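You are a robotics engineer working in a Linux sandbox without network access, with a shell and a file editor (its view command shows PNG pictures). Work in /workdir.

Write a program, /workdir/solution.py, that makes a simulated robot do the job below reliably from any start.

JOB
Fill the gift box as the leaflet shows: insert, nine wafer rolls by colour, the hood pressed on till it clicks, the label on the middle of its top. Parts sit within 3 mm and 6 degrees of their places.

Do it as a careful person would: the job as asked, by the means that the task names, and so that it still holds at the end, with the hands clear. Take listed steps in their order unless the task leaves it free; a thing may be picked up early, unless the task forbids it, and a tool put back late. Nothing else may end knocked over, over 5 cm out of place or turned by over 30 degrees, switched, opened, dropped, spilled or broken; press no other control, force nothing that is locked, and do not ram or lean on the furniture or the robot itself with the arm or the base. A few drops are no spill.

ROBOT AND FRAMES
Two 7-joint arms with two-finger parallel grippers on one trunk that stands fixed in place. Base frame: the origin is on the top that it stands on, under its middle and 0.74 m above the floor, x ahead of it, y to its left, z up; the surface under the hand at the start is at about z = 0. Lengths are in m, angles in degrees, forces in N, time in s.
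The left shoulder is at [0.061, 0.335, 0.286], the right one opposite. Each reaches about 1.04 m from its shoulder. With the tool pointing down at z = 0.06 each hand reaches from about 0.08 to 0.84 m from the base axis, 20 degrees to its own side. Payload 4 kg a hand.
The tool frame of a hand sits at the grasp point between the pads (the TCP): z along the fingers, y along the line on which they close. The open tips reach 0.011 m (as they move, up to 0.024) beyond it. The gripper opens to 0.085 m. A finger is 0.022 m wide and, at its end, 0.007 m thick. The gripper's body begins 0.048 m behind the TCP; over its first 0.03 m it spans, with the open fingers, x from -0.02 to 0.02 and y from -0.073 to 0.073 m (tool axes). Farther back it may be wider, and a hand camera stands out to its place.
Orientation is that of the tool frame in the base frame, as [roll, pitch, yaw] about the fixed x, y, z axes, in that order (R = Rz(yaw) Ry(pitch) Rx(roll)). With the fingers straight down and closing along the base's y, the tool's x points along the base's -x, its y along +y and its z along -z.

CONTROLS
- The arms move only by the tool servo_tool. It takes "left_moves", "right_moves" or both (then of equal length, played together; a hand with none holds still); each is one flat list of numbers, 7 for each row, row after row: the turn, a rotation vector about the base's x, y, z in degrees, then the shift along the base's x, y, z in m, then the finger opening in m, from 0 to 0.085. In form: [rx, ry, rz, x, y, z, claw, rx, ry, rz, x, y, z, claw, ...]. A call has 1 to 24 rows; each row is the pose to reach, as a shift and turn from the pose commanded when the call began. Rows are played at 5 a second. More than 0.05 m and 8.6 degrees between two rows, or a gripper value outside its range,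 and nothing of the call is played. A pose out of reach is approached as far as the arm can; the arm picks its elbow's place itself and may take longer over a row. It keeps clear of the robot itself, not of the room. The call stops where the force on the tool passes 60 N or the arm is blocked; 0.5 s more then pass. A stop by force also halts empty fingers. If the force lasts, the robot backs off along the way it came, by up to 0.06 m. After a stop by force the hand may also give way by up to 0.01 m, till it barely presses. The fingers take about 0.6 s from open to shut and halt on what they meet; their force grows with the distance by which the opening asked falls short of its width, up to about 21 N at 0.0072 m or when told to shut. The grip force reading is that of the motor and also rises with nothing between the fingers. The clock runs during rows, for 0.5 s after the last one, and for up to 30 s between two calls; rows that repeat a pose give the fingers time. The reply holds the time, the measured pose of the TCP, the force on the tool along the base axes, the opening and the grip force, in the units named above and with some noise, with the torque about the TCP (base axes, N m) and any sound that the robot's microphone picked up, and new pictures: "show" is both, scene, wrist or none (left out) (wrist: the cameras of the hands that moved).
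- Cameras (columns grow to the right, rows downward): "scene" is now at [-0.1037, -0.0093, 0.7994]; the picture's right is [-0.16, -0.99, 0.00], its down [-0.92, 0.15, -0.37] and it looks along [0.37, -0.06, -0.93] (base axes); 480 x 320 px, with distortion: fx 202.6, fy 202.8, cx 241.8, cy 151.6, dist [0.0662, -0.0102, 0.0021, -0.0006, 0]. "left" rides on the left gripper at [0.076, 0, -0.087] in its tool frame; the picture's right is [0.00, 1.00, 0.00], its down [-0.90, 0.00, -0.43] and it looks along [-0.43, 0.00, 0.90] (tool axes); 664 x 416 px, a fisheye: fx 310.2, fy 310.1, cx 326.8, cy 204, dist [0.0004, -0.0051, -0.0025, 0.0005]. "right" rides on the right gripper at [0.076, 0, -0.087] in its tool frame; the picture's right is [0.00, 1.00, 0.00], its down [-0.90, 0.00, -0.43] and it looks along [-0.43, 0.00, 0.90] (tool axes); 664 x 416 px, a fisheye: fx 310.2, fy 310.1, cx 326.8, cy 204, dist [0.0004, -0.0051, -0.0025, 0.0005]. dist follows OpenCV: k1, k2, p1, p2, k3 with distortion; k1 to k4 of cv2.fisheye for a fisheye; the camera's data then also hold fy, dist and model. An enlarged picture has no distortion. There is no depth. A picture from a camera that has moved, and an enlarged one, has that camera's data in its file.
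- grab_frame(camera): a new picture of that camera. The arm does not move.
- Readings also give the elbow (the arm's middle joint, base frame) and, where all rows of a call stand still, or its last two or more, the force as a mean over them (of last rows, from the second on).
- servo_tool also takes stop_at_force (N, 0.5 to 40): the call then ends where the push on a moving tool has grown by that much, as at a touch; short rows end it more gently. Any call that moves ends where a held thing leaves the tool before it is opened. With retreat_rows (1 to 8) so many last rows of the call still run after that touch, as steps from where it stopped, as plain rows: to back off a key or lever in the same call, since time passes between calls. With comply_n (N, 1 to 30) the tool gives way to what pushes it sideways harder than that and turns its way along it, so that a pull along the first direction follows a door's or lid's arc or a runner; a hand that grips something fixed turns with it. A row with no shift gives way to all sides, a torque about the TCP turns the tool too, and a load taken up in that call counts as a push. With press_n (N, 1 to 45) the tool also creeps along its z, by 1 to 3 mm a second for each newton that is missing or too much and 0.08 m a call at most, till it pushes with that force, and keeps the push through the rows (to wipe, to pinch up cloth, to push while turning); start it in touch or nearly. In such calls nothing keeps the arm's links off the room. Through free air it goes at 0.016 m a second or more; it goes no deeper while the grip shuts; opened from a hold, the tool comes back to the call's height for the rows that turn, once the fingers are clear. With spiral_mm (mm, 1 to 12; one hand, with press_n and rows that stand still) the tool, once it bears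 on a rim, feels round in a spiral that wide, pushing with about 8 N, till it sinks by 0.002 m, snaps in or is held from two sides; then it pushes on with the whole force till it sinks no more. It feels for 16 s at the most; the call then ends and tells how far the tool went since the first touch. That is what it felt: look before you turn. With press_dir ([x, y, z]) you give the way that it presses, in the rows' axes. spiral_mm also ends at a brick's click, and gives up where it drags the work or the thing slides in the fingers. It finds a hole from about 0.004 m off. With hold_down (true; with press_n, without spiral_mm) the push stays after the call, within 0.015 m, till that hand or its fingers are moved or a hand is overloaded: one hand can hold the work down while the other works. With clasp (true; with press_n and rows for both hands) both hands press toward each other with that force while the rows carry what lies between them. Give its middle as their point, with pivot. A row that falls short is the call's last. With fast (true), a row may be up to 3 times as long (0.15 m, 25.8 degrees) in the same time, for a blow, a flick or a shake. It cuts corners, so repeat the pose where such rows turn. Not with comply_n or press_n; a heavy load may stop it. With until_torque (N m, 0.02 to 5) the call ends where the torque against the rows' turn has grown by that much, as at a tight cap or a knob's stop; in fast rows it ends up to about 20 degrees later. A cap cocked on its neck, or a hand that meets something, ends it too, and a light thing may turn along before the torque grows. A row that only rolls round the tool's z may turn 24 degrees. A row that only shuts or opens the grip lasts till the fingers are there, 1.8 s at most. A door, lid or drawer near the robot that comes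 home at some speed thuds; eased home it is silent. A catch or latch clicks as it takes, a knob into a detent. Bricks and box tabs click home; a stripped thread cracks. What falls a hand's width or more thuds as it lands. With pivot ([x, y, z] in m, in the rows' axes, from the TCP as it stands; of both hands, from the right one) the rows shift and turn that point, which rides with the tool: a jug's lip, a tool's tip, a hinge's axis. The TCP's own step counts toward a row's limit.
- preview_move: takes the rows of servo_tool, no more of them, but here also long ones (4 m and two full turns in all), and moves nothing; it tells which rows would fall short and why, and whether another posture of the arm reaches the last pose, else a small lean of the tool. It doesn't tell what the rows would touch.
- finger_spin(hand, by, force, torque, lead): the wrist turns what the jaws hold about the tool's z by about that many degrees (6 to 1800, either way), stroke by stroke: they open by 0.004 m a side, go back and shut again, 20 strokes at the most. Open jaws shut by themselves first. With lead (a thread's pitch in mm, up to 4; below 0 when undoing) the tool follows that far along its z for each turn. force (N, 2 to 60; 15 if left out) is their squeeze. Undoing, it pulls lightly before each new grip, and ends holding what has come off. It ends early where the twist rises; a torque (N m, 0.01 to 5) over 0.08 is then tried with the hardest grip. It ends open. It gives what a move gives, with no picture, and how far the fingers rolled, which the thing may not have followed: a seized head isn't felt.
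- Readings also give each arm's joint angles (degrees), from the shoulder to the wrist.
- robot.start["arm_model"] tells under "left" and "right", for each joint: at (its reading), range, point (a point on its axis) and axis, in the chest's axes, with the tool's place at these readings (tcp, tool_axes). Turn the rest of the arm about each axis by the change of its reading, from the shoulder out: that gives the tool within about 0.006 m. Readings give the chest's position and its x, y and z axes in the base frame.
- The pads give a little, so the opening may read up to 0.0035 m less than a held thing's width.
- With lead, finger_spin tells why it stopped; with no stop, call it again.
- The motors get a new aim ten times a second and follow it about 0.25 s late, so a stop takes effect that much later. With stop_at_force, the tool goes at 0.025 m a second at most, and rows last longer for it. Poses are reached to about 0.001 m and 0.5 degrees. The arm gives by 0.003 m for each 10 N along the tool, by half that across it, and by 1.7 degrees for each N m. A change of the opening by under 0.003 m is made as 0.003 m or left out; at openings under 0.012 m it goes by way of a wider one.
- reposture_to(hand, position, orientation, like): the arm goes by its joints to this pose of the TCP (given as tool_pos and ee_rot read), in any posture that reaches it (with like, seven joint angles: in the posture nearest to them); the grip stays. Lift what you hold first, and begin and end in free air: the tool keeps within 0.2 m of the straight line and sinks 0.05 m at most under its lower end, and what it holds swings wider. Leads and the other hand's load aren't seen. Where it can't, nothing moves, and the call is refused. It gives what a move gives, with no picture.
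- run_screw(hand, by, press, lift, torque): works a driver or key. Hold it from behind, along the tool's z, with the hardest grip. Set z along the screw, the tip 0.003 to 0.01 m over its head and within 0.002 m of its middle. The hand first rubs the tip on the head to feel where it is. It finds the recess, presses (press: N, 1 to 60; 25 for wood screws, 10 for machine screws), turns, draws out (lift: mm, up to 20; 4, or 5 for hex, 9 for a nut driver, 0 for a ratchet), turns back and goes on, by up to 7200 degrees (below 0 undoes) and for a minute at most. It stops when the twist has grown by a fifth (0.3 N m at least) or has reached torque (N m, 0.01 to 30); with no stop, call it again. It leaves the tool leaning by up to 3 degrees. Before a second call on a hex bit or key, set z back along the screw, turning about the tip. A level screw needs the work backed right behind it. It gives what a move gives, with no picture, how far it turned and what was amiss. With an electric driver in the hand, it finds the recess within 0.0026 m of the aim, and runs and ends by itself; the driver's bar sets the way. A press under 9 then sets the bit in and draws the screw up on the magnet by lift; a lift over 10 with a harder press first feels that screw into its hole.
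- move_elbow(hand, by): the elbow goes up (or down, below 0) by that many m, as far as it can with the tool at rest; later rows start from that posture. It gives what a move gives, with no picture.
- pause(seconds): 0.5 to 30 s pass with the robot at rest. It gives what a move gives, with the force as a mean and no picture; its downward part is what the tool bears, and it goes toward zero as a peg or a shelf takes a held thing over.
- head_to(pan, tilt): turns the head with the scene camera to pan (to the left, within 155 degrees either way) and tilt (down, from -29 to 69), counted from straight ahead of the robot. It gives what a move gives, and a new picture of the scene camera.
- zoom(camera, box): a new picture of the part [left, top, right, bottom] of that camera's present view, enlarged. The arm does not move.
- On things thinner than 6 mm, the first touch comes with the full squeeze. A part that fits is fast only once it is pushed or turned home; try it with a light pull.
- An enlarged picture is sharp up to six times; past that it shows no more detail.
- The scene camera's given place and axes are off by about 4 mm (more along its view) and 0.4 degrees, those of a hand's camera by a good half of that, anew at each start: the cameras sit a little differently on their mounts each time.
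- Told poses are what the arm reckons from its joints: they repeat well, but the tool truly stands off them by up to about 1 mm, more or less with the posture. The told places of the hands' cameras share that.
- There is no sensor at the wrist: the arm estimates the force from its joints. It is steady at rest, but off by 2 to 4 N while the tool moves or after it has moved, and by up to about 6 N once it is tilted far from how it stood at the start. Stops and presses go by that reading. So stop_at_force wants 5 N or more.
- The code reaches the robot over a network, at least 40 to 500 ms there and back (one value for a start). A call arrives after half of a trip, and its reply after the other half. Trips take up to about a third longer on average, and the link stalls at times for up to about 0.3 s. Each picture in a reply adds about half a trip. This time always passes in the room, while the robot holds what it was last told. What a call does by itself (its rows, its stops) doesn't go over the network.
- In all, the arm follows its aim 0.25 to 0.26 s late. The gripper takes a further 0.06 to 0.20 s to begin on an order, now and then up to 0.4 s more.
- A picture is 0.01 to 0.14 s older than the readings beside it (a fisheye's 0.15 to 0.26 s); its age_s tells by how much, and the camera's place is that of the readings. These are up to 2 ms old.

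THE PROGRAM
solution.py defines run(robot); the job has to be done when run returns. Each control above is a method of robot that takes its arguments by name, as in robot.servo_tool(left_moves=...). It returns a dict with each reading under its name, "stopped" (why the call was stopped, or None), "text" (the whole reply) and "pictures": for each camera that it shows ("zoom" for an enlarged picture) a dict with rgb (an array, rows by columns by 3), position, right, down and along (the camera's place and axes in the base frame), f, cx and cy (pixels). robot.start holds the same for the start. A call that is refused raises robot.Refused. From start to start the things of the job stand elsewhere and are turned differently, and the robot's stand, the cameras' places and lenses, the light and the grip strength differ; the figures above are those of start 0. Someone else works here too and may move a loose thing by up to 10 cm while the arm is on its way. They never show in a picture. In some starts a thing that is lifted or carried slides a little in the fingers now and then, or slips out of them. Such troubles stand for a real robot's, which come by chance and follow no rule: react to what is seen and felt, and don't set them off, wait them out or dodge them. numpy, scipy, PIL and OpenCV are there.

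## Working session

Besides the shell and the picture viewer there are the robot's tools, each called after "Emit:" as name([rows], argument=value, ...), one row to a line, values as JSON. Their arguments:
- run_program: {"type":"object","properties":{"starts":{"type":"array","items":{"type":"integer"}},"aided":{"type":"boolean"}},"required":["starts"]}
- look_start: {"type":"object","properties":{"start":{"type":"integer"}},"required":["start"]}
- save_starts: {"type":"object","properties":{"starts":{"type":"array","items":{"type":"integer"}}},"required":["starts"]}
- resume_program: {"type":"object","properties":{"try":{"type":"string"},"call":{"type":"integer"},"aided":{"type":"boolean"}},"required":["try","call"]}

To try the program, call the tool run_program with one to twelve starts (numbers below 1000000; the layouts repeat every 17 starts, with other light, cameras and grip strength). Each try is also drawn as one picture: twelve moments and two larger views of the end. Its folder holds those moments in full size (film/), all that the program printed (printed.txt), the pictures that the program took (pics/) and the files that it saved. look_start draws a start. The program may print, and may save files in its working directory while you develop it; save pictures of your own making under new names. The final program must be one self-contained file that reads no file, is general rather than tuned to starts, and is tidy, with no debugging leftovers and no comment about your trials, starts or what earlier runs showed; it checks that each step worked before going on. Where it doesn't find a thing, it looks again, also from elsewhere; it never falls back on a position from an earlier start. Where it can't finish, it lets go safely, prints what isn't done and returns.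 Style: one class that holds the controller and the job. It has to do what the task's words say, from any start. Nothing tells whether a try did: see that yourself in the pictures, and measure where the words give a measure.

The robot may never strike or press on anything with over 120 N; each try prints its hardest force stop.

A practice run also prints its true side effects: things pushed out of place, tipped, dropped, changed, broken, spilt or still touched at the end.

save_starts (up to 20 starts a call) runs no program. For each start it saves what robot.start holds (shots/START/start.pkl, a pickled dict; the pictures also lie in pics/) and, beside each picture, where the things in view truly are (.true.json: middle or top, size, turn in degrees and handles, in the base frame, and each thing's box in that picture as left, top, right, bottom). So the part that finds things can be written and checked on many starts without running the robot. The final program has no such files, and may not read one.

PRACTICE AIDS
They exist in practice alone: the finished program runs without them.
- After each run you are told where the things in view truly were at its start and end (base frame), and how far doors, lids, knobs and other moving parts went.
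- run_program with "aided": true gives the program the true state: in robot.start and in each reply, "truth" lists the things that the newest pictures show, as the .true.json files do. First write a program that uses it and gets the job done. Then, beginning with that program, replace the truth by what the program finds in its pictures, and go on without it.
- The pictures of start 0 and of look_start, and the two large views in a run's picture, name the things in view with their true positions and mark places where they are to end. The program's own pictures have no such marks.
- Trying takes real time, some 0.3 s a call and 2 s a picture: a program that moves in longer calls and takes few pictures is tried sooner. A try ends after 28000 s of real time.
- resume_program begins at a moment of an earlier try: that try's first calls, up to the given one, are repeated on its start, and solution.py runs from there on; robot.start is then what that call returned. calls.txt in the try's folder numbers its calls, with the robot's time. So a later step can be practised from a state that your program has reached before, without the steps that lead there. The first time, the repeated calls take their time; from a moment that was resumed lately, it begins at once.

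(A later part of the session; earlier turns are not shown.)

View /tmp/m.png

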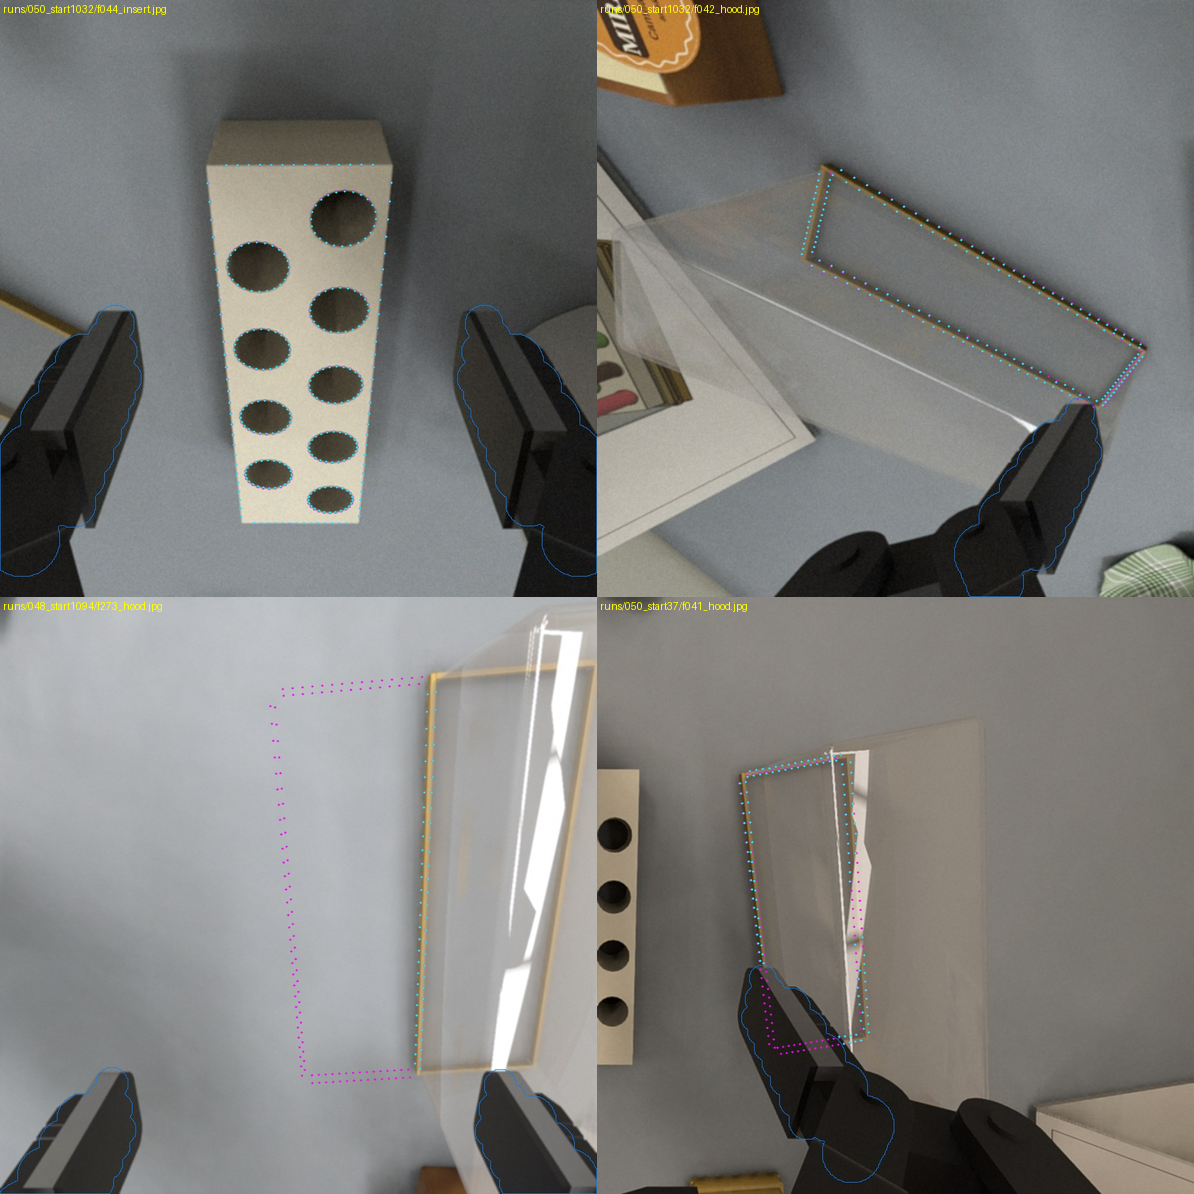

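```bash
cd /workdir && ls && wc -l dev/parts/*.py solution.py && grep -n "0.35 if name" dev/parts/*.py
```

```text
dev
pics
runs
shots
solution.py
start0
   152 dev/parts/a_head.py
   307 dev/parts/b_motion.py
   326 dev/parts/c_vision.py
   819 dev/parts/d_job.py
  1604 solution.py
  3208 total
dev/parts/d_job.py:98:            if share > (0.35 if name == 'hood' else 0.45):
```

```bash
cd /workdir && sed -n 1,330p dev/parts/d_job.py
```

```text
    # ------------------------------------------------------------------ knowing where things are

    def corners(self, name, pose, margin=0.0):
        length, width, height = SIZE[name]
        return carry(pose, list(product((-length / 2 - margin, length / 2 + margin), (-width / 2 - margin, width / 2 + margin),
                                        (0, 0.02 if name == 'hood' else height))))

    def balls(self, name):
        """Balls that cover a thing that can be carried, in its own frame. A roll's origin is its top."""
        if name in FILLING:
            return chain((0, 0, -0.002), (0, 0, 0.008 - ROLL_LENGTH), 0.0088, 14)
        if name == 'label':
            return np.c_[arc((0, 0, 0), LABEL_RADIUS - 0.003, 0, 330, 12)[0], np.full(12, 0.003)]
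        if name == 'block':
            feet = [(x, y, 0.012, 0.012) for x, y in product((-0.026, 0, 0.026), (-0.021, 0, 0.021))]
            return np.r_[feet, moved(frame(LABEL_ON_BLOCK), self.balls('label'))]
        length, width, height = SIZE[name]
        radius = min(width, height) / 2
        return np.concatenate([chain((radius / 2 - length / 2, y, z), (length / 2 - radius / 2, y, z), radius, 12)
                               for y in {radius - width / 2, width / 2 - radius} for z in {radius, height - radius}])

    def hole(self, index):
        """The pose of a hole's mouth."""
        return self.at['insert'] @ frame((*HOLES[index], SIZE['insert'][2]))

    def note(self, name, pose):
        """Note where a thing is; what has been put together moves as one."""
        joined = ['base'] + [part for part in SEAT if part in self.done]
        if name in joined and name in self.at:
            change = pose @ inv(self.at[name])
            self.at.update({part: change @ self.at[part] for part in joined})
        self.at[name] = pose

    def survey(self):
        """Find the things with the head camera, the arms out of its way."""
        for hand in HANDS:
            self.park(hand)
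        wanted = {'base': range(0, 180, 3), 'insert': range(0, 360, 3), 'hood': range(0, 180, 2),
                  'rack': range(-135, -45, 3), 'block': range(0, 360, 6)}
        for name, hidden in (('base', 'insert' in self.done), ('hood', 'hood' in self.done), ('block', self.peeled)):
            if hidden:
                del wanted[name]
        for pan, tilt in ((0, 60), (15, 66), (-15, 54)):
            self.lens['scene'] = self.call('head_to', pan=pan, tilt=tilt)['pictures']['scene']
            shots = [self.look('scene', np.array(list(product((0.08, 0.56), (y - 0.24, y + 0.24), (0,)))))
                     for y in (0, -0.34, 0.34)]
            for name, yaws in list(wanted.items()):
                if name == 'hood' and 'base' not in self.at:
                    continue
                middle = frame((0.31, 0, SEAT[name] if name in self.done else 0))
                pose = self.search(shots, name, middle, (0.23, 0.5), yaws)[0]
                close = self.look('scene', self.corners(name, pose, 0.04))
                pose, score = self.search([close], name, pose, 0.01, range(-4, 5))
                if score > self.sure(name):
                    self.note(name, pose)
                    del wanted[name]
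                    if name == 'rack':
                        self.stock = self.rack_colours(close, pose)
            if 'leaflet' not in self.at:
                shot = self.look('scene', np.array(list(product((0.35, 0.8), (-0.45, 0.45), (0,)))))
                self.at['leaflet'] = self.search([shot], 'leaflet', frame((0.62, 0, 0)), (0.2, 0.3), range(-123, -56, 3))[0]
            if not wanted:
                return
        missing = [name for name in wanted if name not in self.at]
        if missing:
            raise RuntimeError('not found: ' + ', '.join(missing))

    def sure(self, name):
        """The least score at which a thing counts as found; a few rolls make the insert harder to tell."""
        return SURE[name] * (0.6 if name == 'insert' and 0 < len(self.filled) < len(HOLES) else 1)

    def fit_insert(self, shot, pose, slack):
        """Fit the insert's outline where the rolls in it leave it in view."""
        view = SimpleNamespace(**{**vars(shot), 'hidden': shot.hidden.copy()})
        for index in self.filled:
            shaft = chain((*HOLES[index], 0.042), (*HOLES[index], 0.086), 0.0105, 9)
            self.hide(view, moved(pose, shaft))
        return self.fit([view], 'insert', pose, slack)

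    def measure(self, hand, name, shot=None, wide=True):
        """Measure a standing thing from where the hand is, seeking it all around if it has been moved."""
        guess = self.at[name]
        level = frame(guess[:3, 3], yaw_of(guess))
        for reach, turn in ((0.03, 12), (0.13, 180 if name in ('insert', 'block') else 90))[:1 + wide]:
            if shot is None or reach > 0.1:
                shot = self.look(hand, self.corners(name, guess, reach - 0.005))
            pose, score = self.search([shot], name, level, reach, range(-turn, turn + 1, 2 if name == 'hood' else 3))
            if score < 0.8 * self.sure(name):
                continue
            share, slack = 1, (0.005, 0.005, 0, 0, 0, 3)
            if name == 'rack':
                self.stock = self.rack_colours(shot, pose)
            elif name == 'insert':
                pose, share = self.fit_insert(shot, pose, slack)
            elif hand in self.calibrated:
                pose, share = self.fit([shot], name, pose, slack)
            if share > (0.35 if name == 'hood' else 0.45):
                return self.note(name, pose)
        raise RuntimeError(f'the {name} is not where it was')

    def measure_box(self, hand, shot):
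        """Measure the box in a picture. Returns whether it was still about where it was thought to be."""
        before = self.at['base']
        if 'insert' not in self.done:
            self.measure(hand, 'base', shot)
        else:
            level = frame((*self.at['insert'][:2, 3], SEAT['insert']), yaw_of(self.at['insert']))
            pose, share = self.fit_insert(shot, level, (0.003, 0.003, 0.0003, 0, 0, 1.5))
            if share > 0.6:
                self.note('insert', pose)
            else:
                self.measure(hand, 'insert', shot)
        distance, angle = apart(before, self.at['base'])
        return distance < 0.012 and angle < 8

    def view_from_above(self, hand, name, height=0.15, twists=(0, 60, -60, 120, -120)):
        """Bring the hand's camera over a thing; twists are the wrist's angles to choose from."""
        self.park(OTHER[hand])
        place = self.at[name][:3, 3] * (1, 1, 0)
        heading = np.degrees(np.arctan2(*(place - self.arm[hand].shoulder)[1::-1]))
        views = [frame(place + (0, 0, z), heading + 180 + turn) @ DOWN
                 for z in (height, height + 0.07) for turn in twists]
        costs = [self.effort(hand, view, OPEN, rise=0) + rank for rank, view in enumerate(views)]
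        self.go(hand, views[int(np.argmin(costs))], OPEN)

    def calibrate(self, hand):
        """Fit the camera's true place on the hand from three views of the base."""
        shots, places = [], []
        for turn, height in ((0, 0.2), (120, 0.14), (-120, 0.14)):
            self.view_from_above(hand, 'base', height, (turn, turn + 20, turn - 20))
            shots.append(self.look(hand, self.corners('base', self.at['base'], 0.03)))
            self.measure(hand, 'base', shots[-1])
            places.append(self.at['base'])
        if max(apart(places[0], place)[0] for place in places) > 0.015:
            raise RuntimeError('the base was moved meanwhile')
        self.at['base'], share = self.fit(shots, 'base', places[0], (0.005, 0.005, 0, 0, 0, 3), 0.007, True)
        if share < 0.7:
            raise RuntimeError(f'the {hand} camera could not be calibrated')
        self.calibrated.add(hand)

    # ------------------------------------------------------------------ holding things

    def take(self, hand, name, pose):
        """Note the pose of a thing that the hand holds, and where it was first taken."""
        home = self.held[hand].home if self.held[hand] else pose
        self.homes.setdefault(name, home)
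        self.held[hand] = SimpleNamespace(name=name, inside=inv(self.tool(hand)) @ pose, home=home)
        self.load[hand] = moved(self.held[hand].inside, self.balls(name))

    def holds(self, hand):
        """Whether the thing taken is still between the fingers. A roll is too soft to be felt, the label too thin."""
        name = self.held[hand] and self.held[hand].name
        if name in FILLING:
            return self.fit_held(hand, self.look(hand, moved(self.tool(hand), self.load[hand])[:, :3]))
        return name == 'label' or name and self.reading[hand + '_finger_gap'] > self.claw[hand] + 0.001

    def fit_held(self, hand, shot):
        """Measure how the held thing sits in the fingers, where it may have slid or swung. Returns whether it does."""
        name, pads = self.held[hand].name, self.tool(hand) @ frame((0, 0, self.tip(self.claw[hand]) - 0.007))
        swings, slides = np.arange(-15, 15.1, 0.5), np.arange(-14, 14.1) * 0.001
        swung = np.array([pads @ frame(pitch=swing) @ inv(pads) @ self.held_pose(hand) for swing in swings])
        guesses = (np.array([frame((0, 0, slide)) for slide in slides])[:, None] @ swung).reshape(-1, 4, 4)
        doubt = (4 * abs(slides)[:, None] + 0.003 * abs(swings)).ravel()
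        guess = guesses[(self.scan(shot, name, guesses) - doubt).argmax()]
        if name in FILLING:
            pose, share = self.fit([shot], name, guess, (0.0005, 0.001, 0.001, 1, 1.5, 0), 0.002)
        else:
            pose, share = self.best_fit(shot, name, [guess, self.held_pose(hand)], (0.004, 0.002, 0.003, 0.5, 3, 1), 0.004)
        if share > 0.48:
            self.take(hand, name, pose)
        return share > 0.48

    def held_pose(self, hand):
        return self.tool(hand) @ self.held[hand].inside

    def tool_for(self, hand, pose):
        """The tool's pose that brings the held thing to this pose."""
        return pose @ inv(self.held[hand].inside)

    def pick(self, hand, name, hold, width, squeeze):
        """Grip a standing thing by this hold. Returns False, and leaves it, if it is found to have been moved."""
        claw, planned = width + 0.014, self.at[name]
        self.park(OTHER[hand])
        self.go(hand, self.aloft(hand, planned @ hold, OPEN), OPEN)
        self.shunned.append((hand, planned @ hold))
        self.measure(hand, name)
        if name == 'insert' and apart(planned, self.at['hood'])[0] < 0.2:
            with suppress(RuntimeError):
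                self.measure(hand, 'hood', wide=False)
        if apart(planned, self.at[name])[0] > 0.02 or self.effort(hand, self.at[name] @ hold, claw, (name,)) > 400:
            return False
        planned = self.at[name]
        self.glide(hand, raised(planned @ hold, 0.045), claw=min(claw + 0.008, OPEN), step=0.02)
        self.measure(hand, name)
        if apart(planned, self.at[name])[0] > 0.004:
            return False
        self.glide(hand, raised(self.at[name] @ hold, 0.04), claw=claw)
        if self.move(hand, self.at[name] @ hold, step=0.005, stop_at_force=10):
            raise RuntimeError(f'the fingers met something on the way to the {name}')
        self.grip(hand, width - squeeze)
        self.take(hand, name, self.at[name])
        if not self.holds(hand):
            raise RuntimeError(f'the fingers closed on nothing instead of the {name}')
        del self.at[name], self.shunned[-1]
        return True

    def release(self, hand, claw):
        self.grip(hand, claw)
        self.held[hand], self.load[hand] = None, np.zeros((0, 4))

    def free_spot(self, hand):
        """A pose on the table, near where the held part came from, with room for the fingers around it."""
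        held, best = self.held[hand], (np.inf, None)
        things = [box for name, box in self.obstacles().items() if name != 'table']
        for radius in (0, 0.02, 0.04, 0.06, 0.09):
            for offset in arc((0, 0, 0), radius, 0, 330, 12 if radius else 1)[0]:
                spot = frame(held.home[:3, 3] * (1, 1, 0) + offset, yaw_of(held.home))
                gaps = np.array([clearance(moved(spot, self.balls(held.name)), *box) for box in things])
                cost = 400 * radius + 2000 * (ramp(gaps, 0.05, 0) ** 2).sum()
                if cost < best[0]:
                    cost += self.effort(hand, self.tool_for(hand, spot), self.claw[hand], ('table',))
                    best = min(best, (cost, spot), key=lambda choice: choice[0])
        return held.home if best[1] is None else best[1]

    def put_down(self, hand):
        """Set the held thing down safely: a part on the table, a roll or the label where it came from."""
        held = self.held[hand]
        spot = self.free_spot(hand) if held.name in SEAT else held.home
        self.go(hand, self.aloft(hand, self.tool_for(hand, spot), self.claw[hand]))
        self.move(hand, self.tool_for(hand, raised(spot, 0.0015)), step=0.005, stop_at_force=7)
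        if held.name in SEAT:
            self.at[held.name] = spot
        self.release(hand, self.claw[hand] + 0.015)
        self.rise(hand)

    # ------------------------------------------------------------------ insert and hood

    def hold_on(self, name, yaw, lean, offset):
        """The tool's pose, in the part's own frame, that holds the insert or hood across its width."""
        _, width, height = SIZE[name]
        depth = {'insert': 0.0115, 'hood': 0.028}[name] - 0.011 * abs(np.sin(np.radians(lean)))
        return self.pinch(frame((offset, 0, height - depth)), yaw, lean, width)

    def seat(self, name, turn):
        return self.at['base'] @ frame((0, 0, SEAT[name]), turn)

    def plan_part(self, name):
        """Choose the hand, its hold and the way round in which the part goes onto the base; None if none does."""
        claw, best = SIZE[name][1] + 0.014, (400, None)
        touch = (name, 'base', 'filling', 'insert') if name == 'hood' else (name, 'base')
        offsets = (0, 0.012, -0.012, 0.025, -0.025, 0.04, -0.04, 0.055, -0.055)
        for hand in HANDS:
            rival = self.parked(OTHER[hand])
            for offset, lean, yaw in product(offsets, (0, 8, -8, 15, -15, 22, 30, 38), (0, 180)):
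                cost = abs(lean) + 600 * abs(offset)
                if cost < best[0]:
                    hold = self.hold_on(name, yaw, lean, offset)
                    cost += self.effort(hand, self.at[name] @ hold, claw, (name,), rival)
                    for turn in (0, 180) if cost < best[0] else ():
                        total = cost + self.effort(hand, self.seat(name, turn) @ hold, claw, touch, rival)
                        if total < best[0]:
                            best = (total, (hand, hold, turn))
        return best[1]

    def fetch_part(self, name):
        """Pick up the insert or hood. Returns the hand, and the way round in which the part is to go."""
        for _ in range(5):
            plan = self.plan_part(name)
            if plan is None and name == 'insert':
                self.put_down(self.fetch_part('hood')[0])
                plan = self.plan_part(name)
            if plan is None:
                raise RuntimeError(f'no hand can take the {name}')
            hand, hold, turn = plan
            if self.pick(hand, name, hold, SIZE[name][1], SQUEEZE):
                self.glide(hand, raised(self.tool(hand), 0.02), step=0.008, rest=0)
                return hand, turn
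        raise RuntimeError(f'the {name} does not stay in its place')

    def see_part(self, hand):
        """Measure the held part and the box in one picture. Returns whether both are about as expected."""
        name, pose = self.held[hand].name, self.held_pose(hand)
        shot = self.look(hand, np.r_[self.corners(name, pose, 0.005), self.corners('base', self.at['base'], 0.01)])
        if not self.holds(hand):
            raise RuntimeError(f'the {name} has slipped out')
        if not self.fit_held(hand, shot):
            self.shunned.append((hand, self.tool(hand)))
            return False
        if name == 'insert':
            self.hide_solid(shot, self.corners(name, self.held_pose(hand), 0.002))
        return self.measure_box(hand, shot)

    def aim_part(self, hand, turn):
        """Hold the part beside the box, where both are seen: best not over the rack, whose wood hides edges."""
        def cost(view):
            return self.effort(hand, view, claw, rise=0) + 40 * (norm((view - self.at['rack'])[:2, 3]) < 0.15)

        name, claw = self.held[hand].name, self.claw[hand]
        for _ in range(4):
            views = [self.aloft(hand, self.tool_for(hand, self.seat(name, turn) @ frame((0, side, 0))), claw)
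                     for side in np.multiply((1, -1), 0.1 if name == 'insert' else 0.13)]
            self.go(hand, min(views, key=cost))
            if self.see_part(hand):
                over = self.aloft(hand, self.tool_for(hand, self.seat(name, turn)), claw)
                return self.glide(hand, over, step=0.02)
        raise RuntimeError(f'the {name} cannot be lined up with the box')

    def feel(self, hand, *poses, step=0.0015):
        """Take the held thing gently through these poses. Returns whether it got to the last one."""
        way = [self.tool_for(hand, pose) for pose in poses]
        self.move(hand, *way, step=step, stop_at_force=7)
        return apart(self.tool(hand), way[-1])[0] < 0.002

    def lower_part(self, hand, turn):
        """Dip one end of the held part past the base's rim, bring it against the wall, and let the other follow."""
        name = self.held[hand].name
        end = frame((SIZE[name][0] / 2, 0, 0))
        way = [self.seat(name, turn) @ end @ frame((along, 0, height), pitch=tilt) @ inv(end)
               for along, height, tilt in DIP[name]]
        self.glide(hand, self.tool_for(hand, way[0]), step=0.015)
        self.note('base', shifted(self.at['base'], DIP[name][-1][0] * way[-1][:3, 0]))
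        return self.feel(hand, *way[1:])

    def place_insert(self):
        hand, turn = self.fetch_part('insert')
        for _ in range(3):
            self.aim_part(hand, turn)
            if self.lower_part(hand, turn):
                break
```

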